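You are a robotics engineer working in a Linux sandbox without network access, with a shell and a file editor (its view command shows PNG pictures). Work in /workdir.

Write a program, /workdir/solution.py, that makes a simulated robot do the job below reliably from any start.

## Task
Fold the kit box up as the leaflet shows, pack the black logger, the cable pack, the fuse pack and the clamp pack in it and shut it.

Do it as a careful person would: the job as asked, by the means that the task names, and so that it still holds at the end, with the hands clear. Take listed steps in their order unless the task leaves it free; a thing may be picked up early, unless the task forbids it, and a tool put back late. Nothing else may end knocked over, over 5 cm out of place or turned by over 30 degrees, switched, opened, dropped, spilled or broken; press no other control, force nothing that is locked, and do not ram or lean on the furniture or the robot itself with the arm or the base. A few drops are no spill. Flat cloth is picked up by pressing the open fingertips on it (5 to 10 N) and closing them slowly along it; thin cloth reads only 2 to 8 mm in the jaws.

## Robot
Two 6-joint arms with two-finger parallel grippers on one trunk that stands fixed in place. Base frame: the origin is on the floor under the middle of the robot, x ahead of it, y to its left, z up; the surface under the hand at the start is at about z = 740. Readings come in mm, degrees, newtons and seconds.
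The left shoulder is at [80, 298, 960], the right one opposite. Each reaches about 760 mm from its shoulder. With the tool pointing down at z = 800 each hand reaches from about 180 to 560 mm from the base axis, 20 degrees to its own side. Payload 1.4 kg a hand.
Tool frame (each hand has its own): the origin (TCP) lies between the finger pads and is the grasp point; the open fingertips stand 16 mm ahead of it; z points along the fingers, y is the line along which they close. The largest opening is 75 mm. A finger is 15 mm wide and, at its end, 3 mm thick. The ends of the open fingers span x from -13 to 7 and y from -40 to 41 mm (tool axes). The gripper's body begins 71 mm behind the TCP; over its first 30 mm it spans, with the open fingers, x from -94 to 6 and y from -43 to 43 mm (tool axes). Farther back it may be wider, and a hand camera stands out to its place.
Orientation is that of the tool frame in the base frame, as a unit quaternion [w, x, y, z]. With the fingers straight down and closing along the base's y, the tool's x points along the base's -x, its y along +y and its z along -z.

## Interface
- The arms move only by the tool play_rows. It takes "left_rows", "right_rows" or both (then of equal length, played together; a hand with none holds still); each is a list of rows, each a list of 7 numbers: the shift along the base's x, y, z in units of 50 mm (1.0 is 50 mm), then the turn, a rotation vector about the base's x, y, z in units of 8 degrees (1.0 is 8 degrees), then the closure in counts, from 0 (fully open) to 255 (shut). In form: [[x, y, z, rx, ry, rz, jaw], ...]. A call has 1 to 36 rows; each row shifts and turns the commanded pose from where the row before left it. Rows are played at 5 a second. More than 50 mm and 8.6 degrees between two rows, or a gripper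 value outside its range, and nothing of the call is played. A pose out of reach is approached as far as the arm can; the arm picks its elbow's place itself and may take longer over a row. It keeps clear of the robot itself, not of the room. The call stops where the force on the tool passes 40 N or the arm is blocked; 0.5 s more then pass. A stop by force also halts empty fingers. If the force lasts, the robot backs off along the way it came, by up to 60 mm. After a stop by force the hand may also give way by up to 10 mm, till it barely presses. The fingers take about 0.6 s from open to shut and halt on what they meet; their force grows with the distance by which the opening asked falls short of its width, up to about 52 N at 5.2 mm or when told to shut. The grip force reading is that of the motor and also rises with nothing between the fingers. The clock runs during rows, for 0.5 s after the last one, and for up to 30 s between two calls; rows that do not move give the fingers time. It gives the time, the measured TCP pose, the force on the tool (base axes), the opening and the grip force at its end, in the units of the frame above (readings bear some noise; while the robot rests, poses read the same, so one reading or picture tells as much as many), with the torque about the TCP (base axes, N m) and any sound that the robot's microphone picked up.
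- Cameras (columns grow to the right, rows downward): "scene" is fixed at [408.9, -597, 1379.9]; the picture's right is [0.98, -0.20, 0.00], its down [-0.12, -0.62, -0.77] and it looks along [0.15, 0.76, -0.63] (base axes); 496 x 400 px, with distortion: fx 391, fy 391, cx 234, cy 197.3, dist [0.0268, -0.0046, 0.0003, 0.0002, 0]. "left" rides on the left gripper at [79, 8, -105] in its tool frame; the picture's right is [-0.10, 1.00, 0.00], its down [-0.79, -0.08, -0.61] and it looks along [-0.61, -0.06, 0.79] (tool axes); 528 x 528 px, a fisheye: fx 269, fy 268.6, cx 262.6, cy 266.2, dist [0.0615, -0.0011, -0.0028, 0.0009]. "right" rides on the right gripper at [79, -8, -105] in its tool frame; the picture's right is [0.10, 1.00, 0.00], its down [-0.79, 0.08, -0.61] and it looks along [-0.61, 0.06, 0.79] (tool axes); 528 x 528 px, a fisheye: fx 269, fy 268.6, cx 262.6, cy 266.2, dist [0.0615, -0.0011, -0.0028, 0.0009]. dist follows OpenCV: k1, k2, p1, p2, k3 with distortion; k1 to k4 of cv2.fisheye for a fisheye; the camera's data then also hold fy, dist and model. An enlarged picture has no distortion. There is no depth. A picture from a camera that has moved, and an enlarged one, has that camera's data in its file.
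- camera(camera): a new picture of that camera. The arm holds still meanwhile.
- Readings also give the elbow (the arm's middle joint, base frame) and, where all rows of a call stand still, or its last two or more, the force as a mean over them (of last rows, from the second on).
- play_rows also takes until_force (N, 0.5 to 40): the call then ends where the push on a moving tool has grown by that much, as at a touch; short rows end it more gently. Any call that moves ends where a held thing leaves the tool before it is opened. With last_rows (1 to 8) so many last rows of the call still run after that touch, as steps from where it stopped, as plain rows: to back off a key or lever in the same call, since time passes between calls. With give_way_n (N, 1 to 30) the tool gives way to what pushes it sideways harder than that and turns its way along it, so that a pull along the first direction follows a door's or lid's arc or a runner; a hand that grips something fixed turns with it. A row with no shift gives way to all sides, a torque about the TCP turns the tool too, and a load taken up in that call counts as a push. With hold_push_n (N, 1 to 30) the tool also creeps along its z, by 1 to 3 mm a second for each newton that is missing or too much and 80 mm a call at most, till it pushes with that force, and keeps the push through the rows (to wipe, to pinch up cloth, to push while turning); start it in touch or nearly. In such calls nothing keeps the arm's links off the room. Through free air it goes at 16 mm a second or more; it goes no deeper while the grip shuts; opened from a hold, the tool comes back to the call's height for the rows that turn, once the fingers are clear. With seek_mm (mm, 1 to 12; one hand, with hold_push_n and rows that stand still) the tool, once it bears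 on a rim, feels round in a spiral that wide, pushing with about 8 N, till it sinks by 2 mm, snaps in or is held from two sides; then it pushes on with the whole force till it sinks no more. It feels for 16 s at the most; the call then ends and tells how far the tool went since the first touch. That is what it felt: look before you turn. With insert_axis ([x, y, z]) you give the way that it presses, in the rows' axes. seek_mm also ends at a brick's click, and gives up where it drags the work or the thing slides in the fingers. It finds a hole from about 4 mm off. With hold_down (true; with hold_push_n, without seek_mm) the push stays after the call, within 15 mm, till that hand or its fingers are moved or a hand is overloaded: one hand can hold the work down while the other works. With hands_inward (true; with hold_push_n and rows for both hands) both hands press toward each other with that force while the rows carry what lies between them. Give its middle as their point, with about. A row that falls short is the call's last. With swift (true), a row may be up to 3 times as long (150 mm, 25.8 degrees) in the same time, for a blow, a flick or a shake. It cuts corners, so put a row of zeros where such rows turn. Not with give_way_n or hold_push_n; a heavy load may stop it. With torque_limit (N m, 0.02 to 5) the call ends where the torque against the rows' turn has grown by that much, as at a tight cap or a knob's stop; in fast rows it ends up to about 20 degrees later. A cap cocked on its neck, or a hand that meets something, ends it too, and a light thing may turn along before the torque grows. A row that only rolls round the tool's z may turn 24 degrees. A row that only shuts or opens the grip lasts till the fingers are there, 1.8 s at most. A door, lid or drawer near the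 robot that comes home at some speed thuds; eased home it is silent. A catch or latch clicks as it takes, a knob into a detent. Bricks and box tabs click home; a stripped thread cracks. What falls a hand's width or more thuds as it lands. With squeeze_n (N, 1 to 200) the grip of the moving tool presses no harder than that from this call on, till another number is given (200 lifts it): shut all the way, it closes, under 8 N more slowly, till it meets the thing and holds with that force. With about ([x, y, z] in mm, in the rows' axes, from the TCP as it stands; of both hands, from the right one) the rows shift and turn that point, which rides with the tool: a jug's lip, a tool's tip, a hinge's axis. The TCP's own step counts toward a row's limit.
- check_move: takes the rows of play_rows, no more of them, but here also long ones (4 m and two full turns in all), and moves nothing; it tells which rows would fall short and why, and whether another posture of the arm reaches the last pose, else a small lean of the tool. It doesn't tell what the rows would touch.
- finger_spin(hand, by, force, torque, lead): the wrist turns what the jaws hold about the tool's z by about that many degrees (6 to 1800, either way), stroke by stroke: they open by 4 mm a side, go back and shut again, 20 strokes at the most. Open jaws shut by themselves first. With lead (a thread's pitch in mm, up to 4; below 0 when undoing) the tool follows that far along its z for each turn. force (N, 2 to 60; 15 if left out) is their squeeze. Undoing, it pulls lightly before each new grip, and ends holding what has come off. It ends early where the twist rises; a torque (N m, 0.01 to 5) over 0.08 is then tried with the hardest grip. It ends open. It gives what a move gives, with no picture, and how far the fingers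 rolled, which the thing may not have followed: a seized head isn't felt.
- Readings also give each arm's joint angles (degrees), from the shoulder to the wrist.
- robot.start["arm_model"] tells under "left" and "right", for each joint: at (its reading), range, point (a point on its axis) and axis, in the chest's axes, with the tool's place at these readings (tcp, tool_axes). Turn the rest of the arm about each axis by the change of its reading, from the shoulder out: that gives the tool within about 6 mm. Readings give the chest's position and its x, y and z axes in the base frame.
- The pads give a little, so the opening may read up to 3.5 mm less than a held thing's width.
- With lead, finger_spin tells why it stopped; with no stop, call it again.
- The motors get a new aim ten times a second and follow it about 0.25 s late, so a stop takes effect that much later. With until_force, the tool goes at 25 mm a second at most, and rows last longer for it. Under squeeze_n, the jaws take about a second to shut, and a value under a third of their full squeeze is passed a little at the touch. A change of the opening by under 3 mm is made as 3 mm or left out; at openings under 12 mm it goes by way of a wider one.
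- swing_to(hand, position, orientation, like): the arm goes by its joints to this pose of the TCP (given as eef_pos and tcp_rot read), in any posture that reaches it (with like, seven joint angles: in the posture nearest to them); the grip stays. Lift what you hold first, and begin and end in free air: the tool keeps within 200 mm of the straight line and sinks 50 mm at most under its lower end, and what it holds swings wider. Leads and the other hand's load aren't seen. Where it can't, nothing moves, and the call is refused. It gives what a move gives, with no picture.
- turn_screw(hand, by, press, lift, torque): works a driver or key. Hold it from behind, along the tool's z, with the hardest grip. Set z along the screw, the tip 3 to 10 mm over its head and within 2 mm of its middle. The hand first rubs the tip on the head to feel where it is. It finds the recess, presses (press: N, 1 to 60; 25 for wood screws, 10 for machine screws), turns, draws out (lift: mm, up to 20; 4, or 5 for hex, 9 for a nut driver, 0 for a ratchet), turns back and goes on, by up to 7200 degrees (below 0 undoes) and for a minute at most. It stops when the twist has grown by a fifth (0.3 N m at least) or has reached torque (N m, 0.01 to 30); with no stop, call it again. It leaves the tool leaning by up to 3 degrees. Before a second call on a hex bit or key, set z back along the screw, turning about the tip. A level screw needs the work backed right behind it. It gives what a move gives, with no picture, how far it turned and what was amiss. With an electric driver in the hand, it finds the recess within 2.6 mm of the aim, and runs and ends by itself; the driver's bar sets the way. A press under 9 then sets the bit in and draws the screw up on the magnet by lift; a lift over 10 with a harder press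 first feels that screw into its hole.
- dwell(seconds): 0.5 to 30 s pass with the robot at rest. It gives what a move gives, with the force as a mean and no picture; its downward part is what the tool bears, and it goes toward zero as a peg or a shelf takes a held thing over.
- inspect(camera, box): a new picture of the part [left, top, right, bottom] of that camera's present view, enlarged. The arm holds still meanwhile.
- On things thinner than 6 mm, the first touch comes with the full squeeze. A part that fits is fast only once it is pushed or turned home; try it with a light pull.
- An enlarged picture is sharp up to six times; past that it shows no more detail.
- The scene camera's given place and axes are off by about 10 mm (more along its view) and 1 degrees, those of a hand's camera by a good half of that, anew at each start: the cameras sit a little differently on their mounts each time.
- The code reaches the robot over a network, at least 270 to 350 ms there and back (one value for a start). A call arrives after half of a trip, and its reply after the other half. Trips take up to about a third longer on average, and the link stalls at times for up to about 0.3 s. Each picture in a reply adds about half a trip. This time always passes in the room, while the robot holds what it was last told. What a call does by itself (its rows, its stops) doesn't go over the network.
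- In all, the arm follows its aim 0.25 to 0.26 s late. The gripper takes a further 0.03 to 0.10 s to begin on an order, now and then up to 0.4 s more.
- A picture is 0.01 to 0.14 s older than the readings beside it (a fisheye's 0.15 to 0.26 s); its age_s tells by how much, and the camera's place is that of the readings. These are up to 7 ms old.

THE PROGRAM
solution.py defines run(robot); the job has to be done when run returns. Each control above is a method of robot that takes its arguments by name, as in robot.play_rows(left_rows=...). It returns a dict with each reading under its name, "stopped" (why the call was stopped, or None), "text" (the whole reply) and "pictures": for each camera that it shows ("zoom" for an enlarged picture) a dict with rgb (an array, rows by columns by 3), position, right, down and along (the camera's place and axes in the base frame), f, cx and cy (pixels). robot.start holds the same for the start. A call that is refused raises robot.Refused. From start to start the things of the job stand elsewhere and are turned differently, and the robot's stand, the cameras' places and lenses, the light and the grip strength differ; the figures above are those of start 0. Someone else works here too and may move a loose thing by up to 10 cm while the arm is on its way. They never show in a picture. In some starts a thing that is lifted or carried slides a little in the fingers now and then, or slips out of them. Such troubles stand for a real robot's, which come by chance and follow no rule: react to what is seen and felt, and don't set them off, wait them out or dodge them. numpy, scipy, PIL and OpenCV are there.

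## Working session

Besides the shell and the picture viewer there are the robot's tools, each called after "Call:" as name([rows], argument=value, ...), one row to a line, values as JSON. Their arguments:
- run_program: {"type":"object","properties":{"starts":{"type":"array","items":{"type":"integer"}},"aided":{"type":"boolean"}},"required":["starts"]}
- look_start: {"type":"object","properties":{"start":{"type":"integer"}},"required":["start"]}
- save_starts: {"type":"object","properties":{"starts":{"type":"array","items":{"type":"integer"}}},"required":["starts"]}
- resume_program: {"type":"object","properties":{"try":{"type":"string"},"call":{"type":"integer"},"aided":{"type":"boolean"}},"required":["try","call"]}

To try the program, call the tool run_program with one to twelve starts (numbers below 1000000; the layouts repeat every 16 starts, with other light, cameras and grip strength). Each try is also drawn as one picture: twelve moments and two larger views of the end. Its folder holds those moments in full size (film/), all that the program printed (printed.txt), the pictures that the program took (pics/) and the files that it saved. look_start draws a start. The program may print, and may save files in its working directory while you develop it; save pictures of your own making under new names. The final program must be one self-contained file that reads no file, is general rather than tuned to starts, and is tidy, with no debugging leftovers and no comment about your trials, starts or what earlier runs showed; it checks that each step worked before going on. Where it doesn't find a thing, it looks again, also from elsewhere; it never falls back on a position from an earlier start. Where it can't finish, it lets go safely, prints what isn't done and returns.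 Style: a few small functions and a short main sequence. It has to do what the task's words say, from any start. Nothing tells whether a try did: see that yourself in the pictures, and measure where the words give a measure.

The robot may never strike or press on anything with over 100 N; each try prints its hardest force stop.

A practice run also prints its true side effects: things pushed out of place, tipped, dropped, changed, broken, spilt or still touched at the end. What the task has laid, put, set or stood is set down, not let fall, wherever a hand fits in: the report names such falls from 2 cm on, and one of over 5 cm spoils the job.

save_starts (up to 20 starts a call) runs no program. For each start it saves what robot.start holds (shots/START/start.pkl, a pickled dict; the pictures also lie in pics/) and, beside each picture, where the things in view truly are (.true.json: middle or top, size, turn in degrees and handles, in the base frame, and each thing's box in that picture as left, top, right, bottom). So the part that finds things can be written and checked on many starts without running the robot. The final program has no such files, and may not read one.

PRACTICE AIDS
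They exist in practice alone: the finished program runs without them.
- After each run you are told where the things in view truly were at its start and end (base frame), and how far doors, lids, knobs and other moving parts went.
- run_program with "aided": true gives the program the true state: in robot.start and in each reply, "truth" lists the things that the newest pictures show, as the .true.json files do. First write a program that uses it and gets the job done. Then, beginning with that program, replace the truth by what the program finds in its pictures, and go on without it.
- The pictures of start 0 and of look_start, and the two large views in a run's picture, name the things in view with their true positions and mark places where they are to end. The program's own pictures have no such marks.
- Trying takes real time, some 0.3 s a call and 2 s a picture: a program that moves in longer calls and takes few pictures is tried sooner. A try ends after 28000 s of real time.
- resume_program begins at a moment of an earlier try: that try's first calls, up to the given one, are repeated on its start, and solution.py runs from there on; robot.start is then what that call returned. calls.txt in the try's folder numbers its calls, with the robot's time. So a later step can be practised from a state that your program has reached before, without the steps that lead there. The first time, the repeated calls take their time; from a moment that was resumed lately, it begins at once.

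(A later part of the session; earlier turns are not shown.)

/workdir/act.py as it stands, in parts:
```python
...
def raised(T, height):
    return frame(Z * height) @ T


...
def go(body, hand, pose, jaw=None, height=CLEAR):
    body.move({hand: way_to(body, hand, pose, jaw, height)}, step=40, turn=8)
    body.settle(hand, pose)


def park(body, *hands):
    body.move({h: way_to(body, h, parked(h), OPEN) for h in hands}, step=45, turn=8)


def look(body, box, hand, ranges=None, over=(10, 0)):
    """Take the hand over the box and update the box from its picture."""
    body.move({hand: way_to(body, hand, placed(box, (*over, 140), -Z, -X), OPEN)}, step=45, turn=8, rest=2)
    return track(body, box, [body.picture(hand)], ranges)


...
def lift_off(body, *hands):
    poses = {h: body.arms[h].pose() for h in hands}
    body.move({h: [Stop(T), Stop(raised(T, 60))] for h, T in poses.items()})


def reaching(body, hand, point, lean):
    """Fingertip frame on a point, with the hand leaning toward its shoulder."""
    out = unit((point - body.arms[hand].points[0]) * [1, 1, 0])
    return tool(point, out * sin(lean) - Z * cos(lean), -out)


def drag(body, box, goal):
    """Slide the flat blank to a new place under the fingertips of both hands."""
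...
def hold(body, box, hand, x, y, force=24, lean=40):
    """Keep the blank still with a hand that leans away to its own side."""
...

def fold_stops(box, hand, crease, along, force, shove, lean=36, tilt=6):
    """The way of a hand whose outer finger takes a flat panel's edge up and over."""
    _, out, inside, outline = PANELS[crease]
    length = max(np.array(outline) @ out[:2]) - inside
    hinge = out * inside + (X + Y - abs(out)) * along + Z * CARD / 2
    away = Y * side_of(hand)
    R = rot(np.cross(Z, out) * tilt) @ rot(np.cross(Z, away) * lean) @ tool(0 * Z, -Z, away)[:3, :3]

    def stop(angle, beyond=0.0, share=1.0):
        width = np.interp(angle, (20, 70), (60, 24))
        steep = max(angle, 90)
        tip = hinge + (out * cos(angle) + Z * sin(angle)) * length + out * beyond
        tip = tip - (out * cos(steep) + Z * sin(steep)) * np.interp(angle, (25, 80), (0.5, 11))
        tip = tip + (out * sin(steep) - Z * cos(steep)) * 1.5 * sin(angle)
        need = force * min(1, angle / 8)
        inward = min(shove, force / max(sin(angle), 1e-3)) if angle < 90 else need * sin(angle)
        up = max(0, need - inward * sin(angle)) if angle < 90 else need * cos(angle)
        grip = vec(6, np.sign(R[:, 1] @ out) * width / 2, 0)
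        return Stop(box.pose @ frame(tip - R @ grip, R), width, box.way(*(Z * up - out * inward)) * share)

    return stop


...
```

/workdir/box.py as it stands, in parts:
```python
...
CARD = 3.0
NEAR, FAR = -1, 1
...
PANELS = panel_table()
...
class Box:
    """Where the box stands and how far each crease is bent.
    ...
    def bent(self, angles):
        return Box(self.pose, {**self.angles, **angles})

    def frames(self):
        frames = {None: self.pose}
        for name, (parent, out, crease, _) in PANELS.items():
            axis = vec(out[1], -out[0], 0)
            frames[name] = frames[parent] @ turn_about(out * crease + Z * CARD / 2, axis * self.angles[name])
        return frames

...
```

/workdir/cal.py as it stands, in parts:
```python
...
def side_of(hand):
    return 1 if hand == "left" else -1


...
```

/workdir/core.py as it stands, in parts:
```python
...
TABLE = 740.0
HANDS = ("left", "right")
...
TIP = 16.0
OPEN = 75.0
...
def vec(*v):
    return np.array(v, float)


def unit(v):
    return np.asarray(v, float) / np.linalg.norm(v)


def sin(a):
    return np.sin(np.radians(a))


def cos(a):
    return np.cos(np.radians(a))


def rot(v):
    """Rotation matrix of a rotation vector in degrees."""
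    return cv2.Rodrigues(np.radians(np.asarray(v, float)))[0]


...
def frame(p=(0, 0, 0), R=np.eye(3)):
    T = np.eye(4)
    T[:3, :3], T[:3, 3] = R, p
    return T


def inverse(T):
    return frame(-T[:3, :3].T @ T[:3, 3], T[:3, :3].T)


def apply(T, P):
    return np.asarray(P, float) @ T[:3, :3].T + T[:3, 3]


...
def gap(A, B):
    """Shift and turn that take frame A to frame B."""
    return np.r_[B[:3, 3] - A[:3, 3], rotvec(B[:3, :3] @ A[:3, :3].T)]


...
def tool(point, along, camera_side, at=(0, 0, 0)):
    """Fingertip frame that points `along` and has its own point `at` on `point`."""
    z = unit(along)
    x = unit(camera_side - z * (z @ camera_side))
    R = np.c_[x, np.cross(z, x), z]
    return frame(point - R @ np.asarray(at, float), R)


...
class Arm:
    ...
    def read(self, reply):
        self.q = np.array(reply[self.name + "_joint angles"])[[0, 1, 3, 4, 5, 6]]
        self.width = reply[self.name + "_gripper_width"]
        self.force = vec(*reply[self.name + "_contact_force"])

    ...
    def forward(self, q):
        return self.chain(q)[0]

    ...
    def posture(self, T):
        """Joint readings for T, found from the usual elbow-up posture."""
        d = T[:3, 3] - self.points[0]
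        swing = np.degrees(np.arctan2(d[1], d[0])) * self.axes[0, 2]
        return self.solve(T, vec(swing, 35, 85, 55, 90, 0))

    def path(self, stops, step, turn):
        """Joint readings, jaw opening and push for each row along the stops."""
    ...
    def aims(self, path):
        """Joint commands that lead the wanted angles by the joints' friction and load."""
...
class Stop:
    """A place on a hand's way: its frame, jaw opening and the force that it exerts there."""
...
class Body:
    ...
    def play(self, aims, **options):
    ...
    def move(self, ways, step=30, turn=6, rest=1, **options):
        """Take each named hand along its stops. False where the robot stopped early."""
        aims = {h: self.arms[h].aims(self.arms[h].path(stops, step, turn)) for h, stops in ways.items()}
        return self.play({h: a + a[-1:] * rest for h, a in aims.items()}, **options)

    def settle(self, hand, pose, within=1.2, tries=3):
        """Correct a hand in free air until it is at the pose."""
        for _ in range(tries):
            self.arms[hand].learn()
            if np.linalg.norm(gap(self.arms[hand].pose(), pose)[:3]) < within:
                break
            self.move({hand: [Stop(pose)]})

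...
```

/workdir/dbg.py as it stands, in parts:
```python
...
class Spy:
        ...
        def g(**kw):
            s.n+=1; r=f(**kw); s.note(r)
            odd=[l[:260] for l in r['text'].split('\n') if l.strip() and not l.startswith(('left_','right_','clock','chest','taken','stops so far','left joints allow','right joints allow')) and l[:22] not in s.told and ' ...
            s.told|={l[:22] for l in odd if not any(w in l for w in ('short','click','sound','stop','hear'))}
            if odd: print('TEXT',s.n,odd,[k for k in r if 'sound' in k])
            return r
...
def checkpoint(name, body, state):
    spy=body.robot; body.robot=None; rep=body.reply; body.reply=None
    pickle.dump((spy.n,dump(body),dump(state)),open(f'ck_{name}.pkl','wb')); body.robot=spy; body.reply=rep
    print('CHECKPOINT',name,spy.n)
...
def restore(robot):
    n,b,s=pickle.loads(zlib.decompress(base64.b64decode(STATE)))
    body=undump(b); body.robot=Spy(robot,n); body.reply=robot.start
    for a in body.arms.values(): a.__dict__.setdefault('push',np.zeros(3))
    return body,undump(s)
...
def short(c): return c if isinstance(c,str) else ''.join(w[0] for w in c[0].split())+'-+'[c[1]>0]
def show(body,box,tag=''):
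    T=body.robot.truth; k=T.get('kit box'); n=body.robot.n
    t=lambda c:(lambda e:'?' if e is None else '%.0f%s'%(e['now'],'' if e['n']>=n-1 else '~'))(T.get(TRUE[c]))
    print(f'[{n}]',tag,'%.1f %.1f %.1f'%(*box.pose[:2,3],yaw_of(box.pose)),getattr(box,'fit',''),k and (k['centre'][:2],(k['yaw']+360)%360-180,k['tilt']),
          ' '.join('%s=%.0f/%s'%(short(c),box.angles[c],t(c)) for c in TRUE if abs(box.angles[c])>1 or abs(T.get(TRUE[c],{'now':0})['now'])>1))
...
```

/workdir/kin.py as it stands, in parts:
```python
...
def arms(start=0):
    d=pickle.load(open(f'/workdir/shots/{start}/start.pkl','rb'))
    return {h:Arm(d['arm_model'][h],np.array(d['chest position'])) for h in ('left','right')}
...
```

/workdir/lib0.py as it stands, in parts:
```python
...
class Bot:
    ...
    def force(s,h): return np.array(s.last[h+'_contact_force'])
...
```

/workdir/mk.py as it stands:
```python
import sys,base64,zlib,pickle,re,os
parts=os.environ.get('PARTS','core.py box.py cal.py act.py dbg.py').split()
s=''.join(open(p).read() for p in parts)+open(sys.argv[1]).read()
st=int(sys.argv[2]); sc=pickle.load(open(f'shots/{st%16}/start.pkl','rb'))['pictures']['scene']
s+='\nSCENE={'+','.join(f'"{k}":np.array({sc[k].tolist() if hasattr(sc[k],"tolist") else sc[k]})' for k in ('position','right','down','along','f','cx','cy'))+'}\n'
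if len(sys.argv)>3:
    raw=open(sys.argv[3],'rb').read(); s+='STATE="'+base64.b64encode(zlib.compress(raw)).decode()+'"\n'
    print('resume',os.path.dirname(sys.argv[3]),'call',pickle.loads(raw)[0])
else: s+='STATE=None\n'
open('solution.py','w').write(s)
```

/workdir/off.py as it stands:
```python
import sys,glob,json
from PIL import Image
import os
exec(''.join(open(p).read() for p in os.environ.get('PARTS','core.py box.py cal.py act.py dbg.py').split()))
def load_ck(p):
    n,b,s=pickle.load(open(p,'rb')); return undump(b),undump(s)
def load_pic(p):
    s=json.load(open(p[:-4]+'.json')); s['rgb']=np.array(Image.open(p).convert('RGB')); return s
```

```bash
cd /workdir && python3 - <<'E'
s=open('act.py').read()
i=s.index('def fold_stops(')
s=s[:i]+'''class Crease:
    """Fingertip frames for one hand at a crease of a panel that starts from the table."""

    def __init__(self, box, hand, name, along, lean=34):
        _, self.out, inside, outline = PANELS[name]
        self.box, self.length = box, max(np.array(outline) @ self.out[:2]) - inside
        self.hinge = self.out * inside + (X + Y - abs(self.out)) * along + Z * CARD / 2
        away = Y * side_of(hand)
        self.attitude = rot(np.cross(Z, away) * lean) @ tool(0 * Z, -Z, away)[:3, :3]

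    def ray(self, angle):
        return self.out * cos(angle) + Z * sin(angle)

    def pose(self, point, tilt, offset):
        """The hand tilted outward by `tilt`, with the spot `offset` outward of the fingers' middle on `point`."""
        R = rot(np.cross(Z, self.out) * tilt) @ self.attitude
        return self.box.pose @ frame(point - R @ vec(6, np.sign(R[:, 1] @ self.out) * offset, 0), R)

    def pinching(self, back, width, angle, push=(0, 0, 0)):
        return Stop(self.pose(self.hinge - self.out * back + Z * 2, -angle, -width / 2), None, self.box.way(*push))

    def pushing(self, angle, tilt, beyond=0.0, force=0.0):
        """The outer finger behind the panel's edge."""
        tilt = np.interp(angle, (45, 110), (tilt, 5))
        steep = max(angle, 90 - tilt)
        tip = self.hinge + self.ray(angle) * self.length + self.out * beyond + self.ray(steep - 90) * 1.5
        tip = tip - self.ray(steep) * np.interp(angle, (10, 60), (6, 11))
        way = self.ray(max(angle, 50) + 90) / cos(max(50 - angle, 0))
        return Stop(self.pose(tip, tilt, 12), 24, self.box.way(*way) * force)


def fold(body, box, hand, holder, name, along, P=18, H=12, SQ=18, tilt=15, force=6, top=36):
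    other, arm = HANDS[hand == "left"], body.arms[hand]
    c = Crease(box, hand, name, along)
    def tell(tag):
        out,inside=PANELS[name][1:3]
        T=inverse(box.pose)@arm.pose(); s=np.sign(T[:3,1]@out); A=apply(T,(6,-s*arm.width/2,0)); B=apply(T,(6,s*arm.width/2,0)); o=body.arms[other]
        print('%s A %.0f %.0f B %.0f %.0f w %.0f g %.0f F %.0f %.0f H %.0f %.0f'%(tag,A@out-inside,A[2],B@out-inside,B[2],arm.width,body.reply[hand+'_grip_force'],arm.force@box.way(*out),arm.force[2],(o.pose()-holder.pose)[:3,3]@box.way(*out),o.force[2]),end='|')
    def both(stops, **options):
        against = [Stop(holder.pose, push=holder.push - 0.4 * s.push * [1, 1, 0]) for s in stops]
        return body.move({hand: stops, other: against}, **options)

    width = c.length + 16
    go(body, hand, raised(c.pinching(9, width, -5).pose, 10), width)
    body.move({hand: [c.pinching(9, width, -5)] + [c.pinching(9, width, -3, -Z * P * k) for k in (0.2, 0.5, 0.8, 1)]}, step=4)
    push = -Z * P - c.out * H
    stops = [c.pinching(9, width - 7, -3, -Z * P - c.out * H * k) for k in (0.3, 0.6, 1)]
    stops[0].jaw = 0
    both(stops, rest=3, squeeze_n=SQ); tell('sq')
    for a in (np.arange(0,16,3),np.arange(18,top+1,3)):
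        both([c.pinching(max(arm.width - c.length, 0), arm.width, t, push) for t in a]); tell(a[-1])
    start = 0.6 * (top - 13) if arm.width > 0.6 * c.length else 3
    here = arm.pose()
    both([Stop(here, OPEN, c.box.way(*push) * 0.4), Stop(here), Stop(raised(here, 25))], squeeze_n=200)
    ready = c.pushing(start, tilt, 7)
    body.move({hand: [Stop(raised(c.pose(c.hinge + c.out * (c.length + 12) + Z * 25, tilt, OPEN / 2), 0)), Stop(raised(ready.pose, 15), 24), ready]})
    body.settle(hand, ready.pose); tell('rdy')
    both([c.pushing(start, tilt, 7 - 7 * k, force * k) for k in (0.25, 0.5, 0.75, 1)] + [c.pushing(a, tilt, 0, force) for a in np.arange(start + 4, 50, 4)]); tell('50')
    both([c.pushing(a, tilt, 0, force) for a in np.arange(56, 153, 8)], rest=3); tell('top')
    both([c.pushing(a, tilt) for a in (135, 120, 105, 90, 75)] + [c.pushing(70, tilt, 6)], rest=0)
    print()
'''
open('act.py','w').write(s)
E
cat > a12.py <<'E'
exec(open('off.py').read())
body,box=load_ck('runs/025_start13/ck_placed.pkl')
for a in body.arms.values(): a.offsets*=0
for x,y in ((370,80),(415,80)):
  box.pose=frame((x,y,TABLE)); print(x,y)
  for hand,c,along in (('left',('side',FAR),35),('left',('side',NEAR),35),('right',('wing',FAR),-255),('right',('wing',NEAR),-255)):
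    arm=body.arms[hand]; k=Crease(box,hand,c,along); o=[]
    for st in (k.pinching(0,45,36),k.pushing(12,15,7),k.pushing(12,25,7)):
        q,e=arm.posture(st.pose); o.append('%s %.0f'%(np.round(q).astype(int).tolist(),e))
    print('  ',short(c),*o)
E
python3 a12.py
cat > e15.py <<'E'
def run(robot):
    body,box=restore(robot); L,R=body.arms['left'],body.arms['right']
    goal=frame((375,90,TABLE))
    for i in range(3):
        look(body,box,'left'); d=gap(box.pose,goal)
        if np.linalg.norm(d[:2])<8 and abs(d[5])<3: break
        drag(body,box,goal); park(body,'right')
    show(body,box); checkpoint('placed',body,box)
    for s in (FAR,NEAR):
        park(body,'left')
        H=hold(body,box,'right',-30*s,-35,22)
        fold(body,box,'left',H,('side',s),35)
        park(body,'left'); lift_off(body,'right'); park(body,'right')
        look(body,box,'left',{('side',s):(0,100)}); show(body,box)
    checkpoint('sides',body,box)
E
python3 mk.py e15.py 13 runs/025_start13/ck_placed.pkl
```

```text
370 80
   s+ [22, 34, 132, -31, 70, -72] 0 [14, 70, 47, 68, 54, -73] 0 [13, 82, 23, 86, 51, -72] 8
   s- [22, 40, 113, 47, 45, -65] 0 [44, 8, 167, -29, 75, -46] 0 [51, 11, 172, -44, 86, -45] 2
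   w+ [12, 32, 136, -30, 63, -79] 0 [8, 64, 59, 67, 54, -81] 0 [7, 77, 35, 86, 53, -80] 5
   w- [12, 40, 114, 54, 50, -78] 0 [25, 4, 171, -23, 65, -64] 0 [29, 3, 172, -27, 70, -64] 13
415 80
   s+ [19, 39, 120, -24, 68, -73] 0 [13, 82, 22, 78, 54, -72] 11 [12, 87, 12, 85, 51, -70] 27
   s- [20, 47, 99, 56, 46, -68] 0 [36, 13, 159, -23, 71, -53] 0 [41, 15, 166, -41, 79, -53] 0
   w+ [10, 37, 125, -22, 62, -81] 0 [7, 83, 20, 86, 54, -81] 3 [7, 83, 21, 86, 53, -77] 19
   w- [10, 47, 100, 62, 50, -79] 0 [19, 11, 161, -17, 63, -69] 0 [22, 12, 170, -37, 67, -68] 0
resume runs/025_start13 call 48
```

Call:
resume_program(try="025_start13", call=48, aided=true)

```text
start 13: the program ran to its end; ended at 290 s after 75 calls; force stops 1, the hardest at 40 N; side effects: none; picture: runs/028_start13/film.png
truly, at the start (base frame, mm): kit box middle [443.0, 120.0, 741.0], turned -173.0 degrees; black logger middle [343.0, -296.0, 749.0], turned 59.0 degrees; kit box inside top [443.0, 119.0, 743.0], turned -173.0 degrees; cable pack middle [537.0, -328.0, 749.0], turned 2.0 degrees; fuse pack middle [352.0, 429.0, 748.0], turned 20.0 degrees; clamp pack middle [482.0, 400.0, 749.0], turned -171.0 degrees; kit box right front ear middle [315.0, 218.0, 741.0], turned to -0.0 degrees (shut 90.0, open 0.0); kit box right side middle [328.0, 107.0, 741.0], turned to 0.0 degrees (shut 90.0, open 0.0); kit box right back ear middle [341.0, -3.0, 741.0], turned to 0.0 degrees (shut 90.0, open 0.0); kit box right lid wing middle [364.0, -111.0, 741.0], turned to 0.0 degrees (shut 90.0, open 0.0); kit box front wall middle [430.0, 231.0, 741.0], turned to -0.0 degrees (shut 90.0, open 0.0); kit box wall top middle [427.0, 258.0, 741.0], turned to -0.0 degrees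 (shut 90.0, open 0.0); kit box inner wall middle [423.0, 286.0, 741.0], turned to -0.0 degrees (shut 90.0, open 0.0); kit box back wall middle [456.0, 10.0, 741.0], turned to -0.0 degrees (shut 90.0, open 0.0); kit box lid middle [468.0, -96.0, 741.0], turned to 0.0 degrees (shut 90.0, open 0.0); kit box lid flap middle [480.0, -196.0, 741.0], turned to 0.0 degrees (shut 90.0, open 0.0)
truly, at the end (base frame, mm): kit box middle [382.0, 111.0, 741.0], turned -175.0 degrees; black logger middle [343.0, -296.0, 749.0], turned 59.0 degrees; kit box inside top [382.0, 109.0, 743.0], turned -175.0 degrees; cable pack middle [537.0, -328.0, 749.0], turned 2.0 degrees; fuse pack middle [352.0, 429.0, 748.0], turned 20.0 degrees; clamp pack middle [482.0, 400.0, 749.0], turned -171.0 degrees; kit box lid flap middle [410.0, -207.0, 742.0], turned to 0.2 degrees (shut 90.0, open 0.0); kit box right lid wing middle [296.0, -118.0, 742.0], turned to 0.2 degrees (shut 90.0, open 0.0); kit box inner wall middle [367.0, 277.0, 742.0], turned to -0.0 degrees (shut 90.0, open 0.0); kit box wall top middle [370.0, 249.0, 742.0], turned to 0.3 degrees (shut 90.0, open 0.0); kit box front wall middle [372.0, 222.0, 742.0], turned to 0.5 degrees (shut 90.0, open 0.0); kit box lid middle [401.0, -106.0, 742.0], turned to -0.3 degrees (shut 90.0, open 0.0); kit box right front ear middle [256.0, 212.0, 742.0], turned to 0.6 degrees (shut 90.0, open 0.0); kit box left front ear middle [486.0, 233.0, 750.0], turned to 0.0 degrees (shut 90.0, open 0.0); kit box right side middle [266.0, 100.0, 742.0], turned to 0.8 degrees (shut 90.0, open 0.0); kit box right back ear middle [276.0, -10.0, 742.0], turned to 1.3 degrees (shut 90.0, open 0.0)
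truly, parts that move: kit box right front ear turns from 90 (shut) to 0 (open) degrees: -0 at the start, -0 to 0.7 on the way, 0.6 at the end; kit box right side turns from 90 (shut) to 0 (open) degrees: 0 at the start, -0.1 to 0.9 on the way, 0.8 at the end; kit box right back ear turns from 90 (shut) to 0 (open) degrees: 0 at the start, 0 to 1.7 on the way, 1.3 at the end; kit box right lid wing turns from 90 (shut) to 0 (open) degrees: 0 at the start, 0 to 0.3 on the way, 0.2 at the end; kit box front wall turns from 90 (shut) to 0 (open) degrees: -0 at the start, -0 to 0.6 on the way, 0.5 at the end; kit box wall top turns from 90 (shut) to 0 (open) degrees: -0 at the start, -0 to 0.4 on the way, 0.3 at the end; kit box inner wall turns from 90 (shut) to 0 (open) degrees: -0 at the start, -0 to -0 on the way, -0 at the end; kit box back wall turns from 90 (shut) to 0 (open) degrees: -0 at the start, -0.1 to 0.2 on the way, 0.2 at the end
[69]  375.0 90.0 0.0 (190, 239) ([384.0, 94.0], 0.0, 0) 
CHECKPOINT placed 69
TEXT 81 ['stopped in row 7 (left hand): the arm was blocked (hand on something outside); the commanded pose is now the measured one'] []
sq A -2 4 B 53 2 w 55 g 5 F 2 3 H 0 7|TEXT 82 ['stopped in row 9 (left hand): the arm was blocked (hand on something outside); the commanded pose is now the measured one'] []
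15 A 9 6 B 48 18 w 41 g 0 F 1 0 H -0 7|TEXT 83 ['stopped in row 11 (left hand): the arm was blocked (hand on something outside); the commanded pose is now the measured one'] []
36 A 5 5 B 5 5 w 0 g 18 F 0 3 H 0 9|rdy A 34 8 B 57 2 w 24 g 0 F -5 6 H -6 31|50 A 26 22 B 50 17 w 25 g 4 F 12 -2 H -6 31|TEXT 90 ['stopped in row 16 (left hand): the arm was blocked (hand on something outside); the commanded pose is now the measured one'] []
top A 14 22 B 38 26 w 24 g 0 F 1 -1 H -5 7|
[96]  373.5 107.6 5.7 (185, 228) ([377.0, 104.0], 5.0, 0) s+=19/20
TEXT 103 ['stopped in row 18 (left hand): the force on the tool passed its limit at 40 N (the readings are from after the stop); the commanded pose is now the measured one'] []
TEXT 107 ["left hand out of reach, approached as far as the arm can: row 6 (row 6: the arm would meet the robot's body; short by 6.0 mm and 1.0 degrees)"] []
TEXT 108 ['stopped in row 7 (right hand): the arm was blocked (hand on something outside); the commanded pose is now the measured one'] []
sq A -5 5 B 43 2 w 48 g 9 F 3 8 H 0 9|TEXT 109 ['stopped in row 10 (right hand): the arm was blocked (hand on something outside); the commanded pose is now the measured one'] []
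15 A 4 5 B 44 13 w 40 g 0 F -2 4 H 0 8|TEXT 110 ['stopped in row 8 (right hand): the arm was blocked (hand on something outside); the commanded pose is now the measured one'] []
36 A -7 5 B -7 5 w 0 g 43 F -4 2 H 0 8|TEXT 112 ["left hand out of reach, approached as far as the arm can: row 7 (row 7: the arm would meet the robot's body; short by 41.0 mm and 3.0 degrees)"] []
rdy A 20 43 B 43 36 w 24 g 0 F -0 2 H 5 29|50 A -46 105 B -24 95 w 24 g 0 F 1 -2 H 6 29|top A -88 61 B -64 57 w 24 g 0 F 2 1 H 6 29|
TEXT 122 ['left hand out of reach, approached as far as the arm can: row 1 (row 1: joint 4 at its end (1 is at the shoulder); short by 24.0 mm and 2.0 degrees)'] []
[123]  378.9 119.4 5.5 (133, 239) ([382.0, 111.0], 5.0, 0) s-=14/1 be-=0/1 s+=16/20~
CHECKPOINT sides 123
```

```bash
cd /workdir && cat > e16.py <<'E'
def run(robot):
    body,box=restore(robot); L,R=body.arms['left'],body.arms['right']; body.robot=robot
    tcp=frame((0,0,-TIP))
    for (x,y),d,rows in (((540,300),(0,0,-1),1),((420,330),(0,0,-1),1),((420,330),(-.4,0,-1),1),((420,330),(0,-.4,-1),1),((540,300),(0,0,-1),5)):
        T=reaching(body,'left',vec(x,y,TABLE+1),12)
        go(body,'left',raised(T,8),30); body.move({'left':[Stop(T)]},step=4); out=[]
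        for F in range(8,40,3):
            way=[Stop(T,push=unit(d)*f) for f in np.linspace(F-3,F,rows+1)[1:]]
            a=L.aims(L.path(way,30,6)); g=gap(L.forward(L.q)@tcp,L.forward(a[-1][0])@tcp); lag=a[-1][0]-L.q
            ok=body.play({'left':a+a[-1:]})
            out.append('F%d d%.0f a%.0f f%.0f j%.0f'%(F,np.linalg.norm(g[:3]),np.linalg.norm(g[3:]),np.linalg.norm(L.force),abs(lag).max()))
            if not ok: break
        print(x,d,rows,out[-3:],body.reply['stopped'])
        lift_off(body,'left')
    T=reaching(body,'left',vec(540,300,TABLE+1),12)
    go(body,'left',raised(T,8),30); body.move({'left':[Stop(T)]},step=4)
    z=[0,0,0,0,0,0,150]
    for kw in (dict(),dict(hold_down=True),dict(hold_down=True)):
        r=robot.play_rows(left_rows=[z]*12,hold_push_n=26,insert_axis=[0,0,-1],**kw); print(r['clock'],r['left_contact_force'],r['left_eef_pos'],r['stopped'],[l for l in r['text'].split('\n') if not l.startswith(('left','right','clock','chest'))])
        r=robot.dwell(seconds=1); print(r['left_contact_force'])
    r=robot.play_rows(left_rows=[[0,0,.4,0,0,0,150],z,z]); print(r['left_contact_force'],r['left_eef_pos'])
E
python3 mk.py e16.py 13 runs/028_start13/ck_placed.pkl
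```

```text
resume runs/028_start13 call 69
```

Call:
resume_program(try="028_start13", call=69)

```text
start 13: the program ran to its end; ended at 303 s after 93 calls; force stops 1, the hardest at 40 N; side effects: none; picture: runs/029_start13/film.png
truly, at the start (base frame, mm): kit box middle [443.0, 120.0, 741.0], turned -173.0 degrees; black logger middle [343.0, -296.0, 749.0], turned 59.0 degrees; kit box inside top [443.0, 119.0, 743.0], turned -173.0 degrees; cable pack middle [537.0, -328.0, 749.0], turned 2.0 degrees; fuse pack middle [352.0, 429.0, 748.0], turned 20.0 degrees; clamp pack middle [482.0, 400.0, 749.0], turned -171.0 degrees; kit box right front ear middle [315.0, 218.0, 741.0], turned to -0.0 degrees (shut 90.0, open 0.0); kit box right side middle [328.0, 107.0, 741.0], turned to 0.0 degrees (shut 90.0, open 0.0); kit box right back ear middle [341.0, -3.0, 741.0], turned to 0.0 degrees (shut 90.0, open 0.0); kit box right lid wing middle [364.0, -111.0, 741.0], turned to 0.0 degrees (shut 90.0, open 0.0); kit box front wall middle [430.0, 231.0, 741.0], turned to -0.0 degrees (shut 90.0, open 0.0); kit box wall top middle [427.0, 258.0, 741.0], turned to -0.0 degrees (shut 90.0, open 0.0); kit box inner wall middle [423.0, 286.0, 741.0], turned to -0.0 degrees (shut 90.0, open 0.0); kit box back wall middle [456.0, 10.0, 741.0], turned to -0.0 degrees (shut 90.0, open 0.0); kit box lid middle [468.0, -96.0, 741.0], turned to 0.0 degrees (shut 90.0, open 0.0); kit box lid flap middle [480.0, -196.0, 741.0], turned to 0.0 degrees (shut 90.0, open 0.0)
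truly, at the end (base frame, mm): kit box middle [384.0, 94.0, 742.0], turned -180.0 degrees; black logger middle [343.0, -296.0, 749.0], turned 59.0 degrees; kit box inside top [384.0, 93.0, 743.0], turned -180.0 degrees; cable pack middle [537.0, -328.0, 749.0], turned 2.0 degrees; fuse pack middle [352.0, 429.0, 748.0], turned 20.0 degrees; clamp pack middle [482.0, 400.0, 749.0], turned -171.0 degrees; kit box left front ear middle [499.0, 208.0, 742.0], turned to 0.0 degrees (shut 90.0, open 0.0); kit box inner wall middle [383.0, 261.0, 742.0], turned to -0.0 degrees (shut 90.0, open 0.0); kit box wall top middle [383.0, 234.0, 742.0], turned to 0.4 degrees (shut 90.0, open 0.0); kit box front wall middle [383.0, 206.0, 742.0], turned to 0.0 degrees (shut 90.0, open 0.0); kit box left side middle [500.0, 95.0, 742.0], turned to 0.0 degrees (shut 90.0, open 0.0); kit box lid flap middle [386.0, -224.0, 742.0], turned to 0.2 degrees (shut 90.0, open 0.0); kit box right lid wing middle [279.0, -127.0, 742.0], turned to 0.3 degrees (shut 90.0, open 0.0); kit box lid middle [385.0, -123.0, 741.0], turned to 0.1 degrees (shut 90.0, open 0.0); kit box right front ear middle [267.0, 206.0, 742.0], turned to 0.1 degrees (shut 90.0, open 0.0); kit box left back ear middle [501.0, -16.0, 742.0], turned to 0.0 degrees (shut 90.0, open 0.0)
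truly, parts that move: kit box right front ear turns from 90 (shut) to 0 (open) degrees: -0 at the start, -0 to 0.1 on the way, 0.1 at the end; kit box right side turns from 90 (shut) to 0 (open) degrees: 0 at the start, 0 to 0.1 on the way, 0.1 at the end; kit box right back ear turns from 90 (shut) to 0 (open) degrees: 0 at the start, 0 to 0 on the way, 0 at the end; kit box right lid wing turns from 90 (shut) to 0 (open) degrees: 0 at the start, 0 to 0.3 on the way, 0.3 at the end; kit box front wall turns from 90 (shut) to 0 (open) degrees: -0 at the start, -0 to -0 on the way, 0 at the end; kit box wall top turns from 90 (shut) to 0 (open) degrees: -0 at the start, -0 to 0.4 on the way, 0.4 at the end; kit box inner wall turns from 90 (shut) to 0 (open) degrees: -0 at the start, -0 to -0 on the way, -0 at the end; kit box back wall turns from 90 (shut) to 0 (open) degrees: -0 at the start, -0.1 to -0 on the way, -0.1 at the end
540 (0, 0, -1) 1 ['F32 d122 a18 f28 j11', 'F35 d111 a14 f26 j7', 'F38 d116 a17 f26 j9'] None
420 (0, 0, -1) 1 ['F32 d83 a14 f28 j8', 'F35 d75 a11 f25 j5', 'F38 d78 a13 f24 j7'] None
420 (-0.4, 0, -1) 1 ['F32 d119 a23 f23 j11', 'F35 d132 a25 f26 j12', 'F38 d145 a28 f26 j13'] None
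420 (0, -0.4, -1) 1 ['F32 d88 a16 f26 j8', 'F35 d84 a13 f26 j6', 'F38 d87 a16 f24 j7'] None
540 (0, 0, -1) 5 ['F29 d123 a18 f28 j9', 'F32 d132 a19 f27 j10', 'F35 d139 a20 f8 j10'] stopped in row 6 (left hand): the arm was blocked (hand on something outside); the commanded pose is now the measured one
289.1 [-9.7, 0.2, 24.1] [546.9, 292.0, 753.8] None ['stops so far: 2, the hardest at 40 N']
[-9.5, 0.2, 24.3]
294.2 [-10.2, 0.8, 27.6] [547.1, 292.0, 752.9] None ['stops so far: 2, the hardest at 40 N']
[-11.1, -0.2, 27.0]
299.2 [-10.2, 0.4, 26.2] [547.2, 292.1, 752.9] None ['stops so far: 2, the hardest at 40 N']
[-9.9, 0.3, 27.1]
[-4.5, -0.7, 20.5] [547.2, 292.0, 754.6]
```

```bash
cd /workdir && cp act.py act_v1.py
cat > a13.py <<'E'
exec(open('off.py').read())
body,box=load_ck('runs/025_start13/ck_placed.pkl')
for a in body.arms.values(): a.offsets*=0
def span(arm,f,angles):
    ok=[]
    for a in angles:
        q,e=arm.posture(f(a))
        if e<1 and 35<q[2]<158: ok.append(a)
    return '%3d..%3d'%(ok[0],ok[-1]) if ok else '   --   '
L=body.arms['left']
for x,y in ((370,130),(415,130),(370,90),(415,90)):
  box=Box(frame((x,y,TABLE))); print(x,y)
  for s in (FAR,NEAR):
    o=[]
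    for cam in (Y,-Y):
      for lean in (-20,0,20,40):
        G=tool(vec(117*s,112,7),vec(0,-sin(lean),-cos(lean)),cam)
        o.append(span(L,lambda a:box.bent({('side',s):a}).frames()['side',s]@G,range(0,71,5)))
    print('  P2',s,*o); o=[]
    for cam in (Y,-Y):
      for lean in (-20,0,20,40):
        G=tool(vec(111*s,0,1.5),vec(-s*cos(lean),-sin(lean),0),cam)
        o.append(span(L,lambda a:box.bent({('side',s):a}).frames()['side',s]@G,range(40,146,5)))
    print('  P3',s,*o); o=[]
    for cam in (X,-X):
      for lean in (-20,0,20):
        G=tool(vec(112*s,113,3),vec(sin(lean),0,-cos(lean)),cam)
        o.append(span(L,lambda a:box.bent({('front ear',s):a}).frames()['front ear',s]@G,range(-5,71,5)))
    print('  P1',s,*o)
E
python3 a13.py
```

```text
370 130
  P2 1   0.. 70   0.. 65   0.. 60   0.. 65   0.. 65   0.. 60   0.. 65   0.. 70
  P3 1  85..145  75..145  70..145  65..145  80.. 85  70..145  65..145  60..145
  P1 1    --       --       --       --     -5.. 40  -5.. 70
  P2 -1   0.. 50   0.. 50   0.. 55   0.. 55   0.. 50   0.. 55   0.. 60   0.. 60
  P3 -1  40..125  40..135  70..140  85..145 125..130 100..140  80..145  80..145
  P1 -1  55.. 60  50.. 70  45.. 70  -5.. 55  -5.. 65  10.. 70
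415 130
  P2 1   0.. 70   0.. 70   0.. 65   0.. 70   0.. 70   0.. 65   0.. 70   0.. 70
  P3 1  95..145  85..145  80..145  75..145  85.. 95  80..145  75..145  70..145
  P1 1    --       --       --       --     -5.. 10  -5.. 60
  P2 -1   0.. 45   0.. 45   0.. 45   0.. 50   0.. 45   0.. 45   0.. 50   0.. 55
  P3 -1  40..120  40..125  65..135  75..140 115..120  90..130  70..140  70..145
  P1 -1    --     60.. 70  60.. 70  -5.. 50  -5.. 65  -5.. 70
370 90
  P2 1   0.. 70   0.. 65   0.. 60   0.. 60   0.. 70   0.. 60   0.. 65   0.. 70
  P3 1  90..145  80..145  70..145  65..145    --     75..145  65..145  55..145
  P1 1    --       --       --       --     -5.. 30  -5.. 60
  P2 -1   0.. 45   0.. 50   0.. 55   0.. 60  15.. 50   0.. 55   0.. 60   0.. 65
  P3 -1  40..120  40..130  60..140  80..145    --    120..135  95..145  85..145
  P1 -1  50.. 55  45.. 65  35.. 70  -5.. 50  -5.. 60   0.. 70
415 90
  P2 1   0.. 70   0.. 70   0.. 65   0.. 65   0.. 70   0.. 65   0.. 70   0.. 70
  P3 1 105..145  90..145  80..145  75..145    --     80..145  75..145  70..145
  P1 1    --       --       --       --     -5..  5  -5.. 50
  P2 -1   0.. 40   0.. 45   0.. 45   0.. 50   5.. 40   0.. 45   0.. 50   0.. 55
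  P3 -1  40..115  40..125  50..135  70..140    --    110..130  70..140  65..145
  P1 -1    --     55.. 65  55.. 70  -5.. 45  -5.. 60  -5.. 70
```

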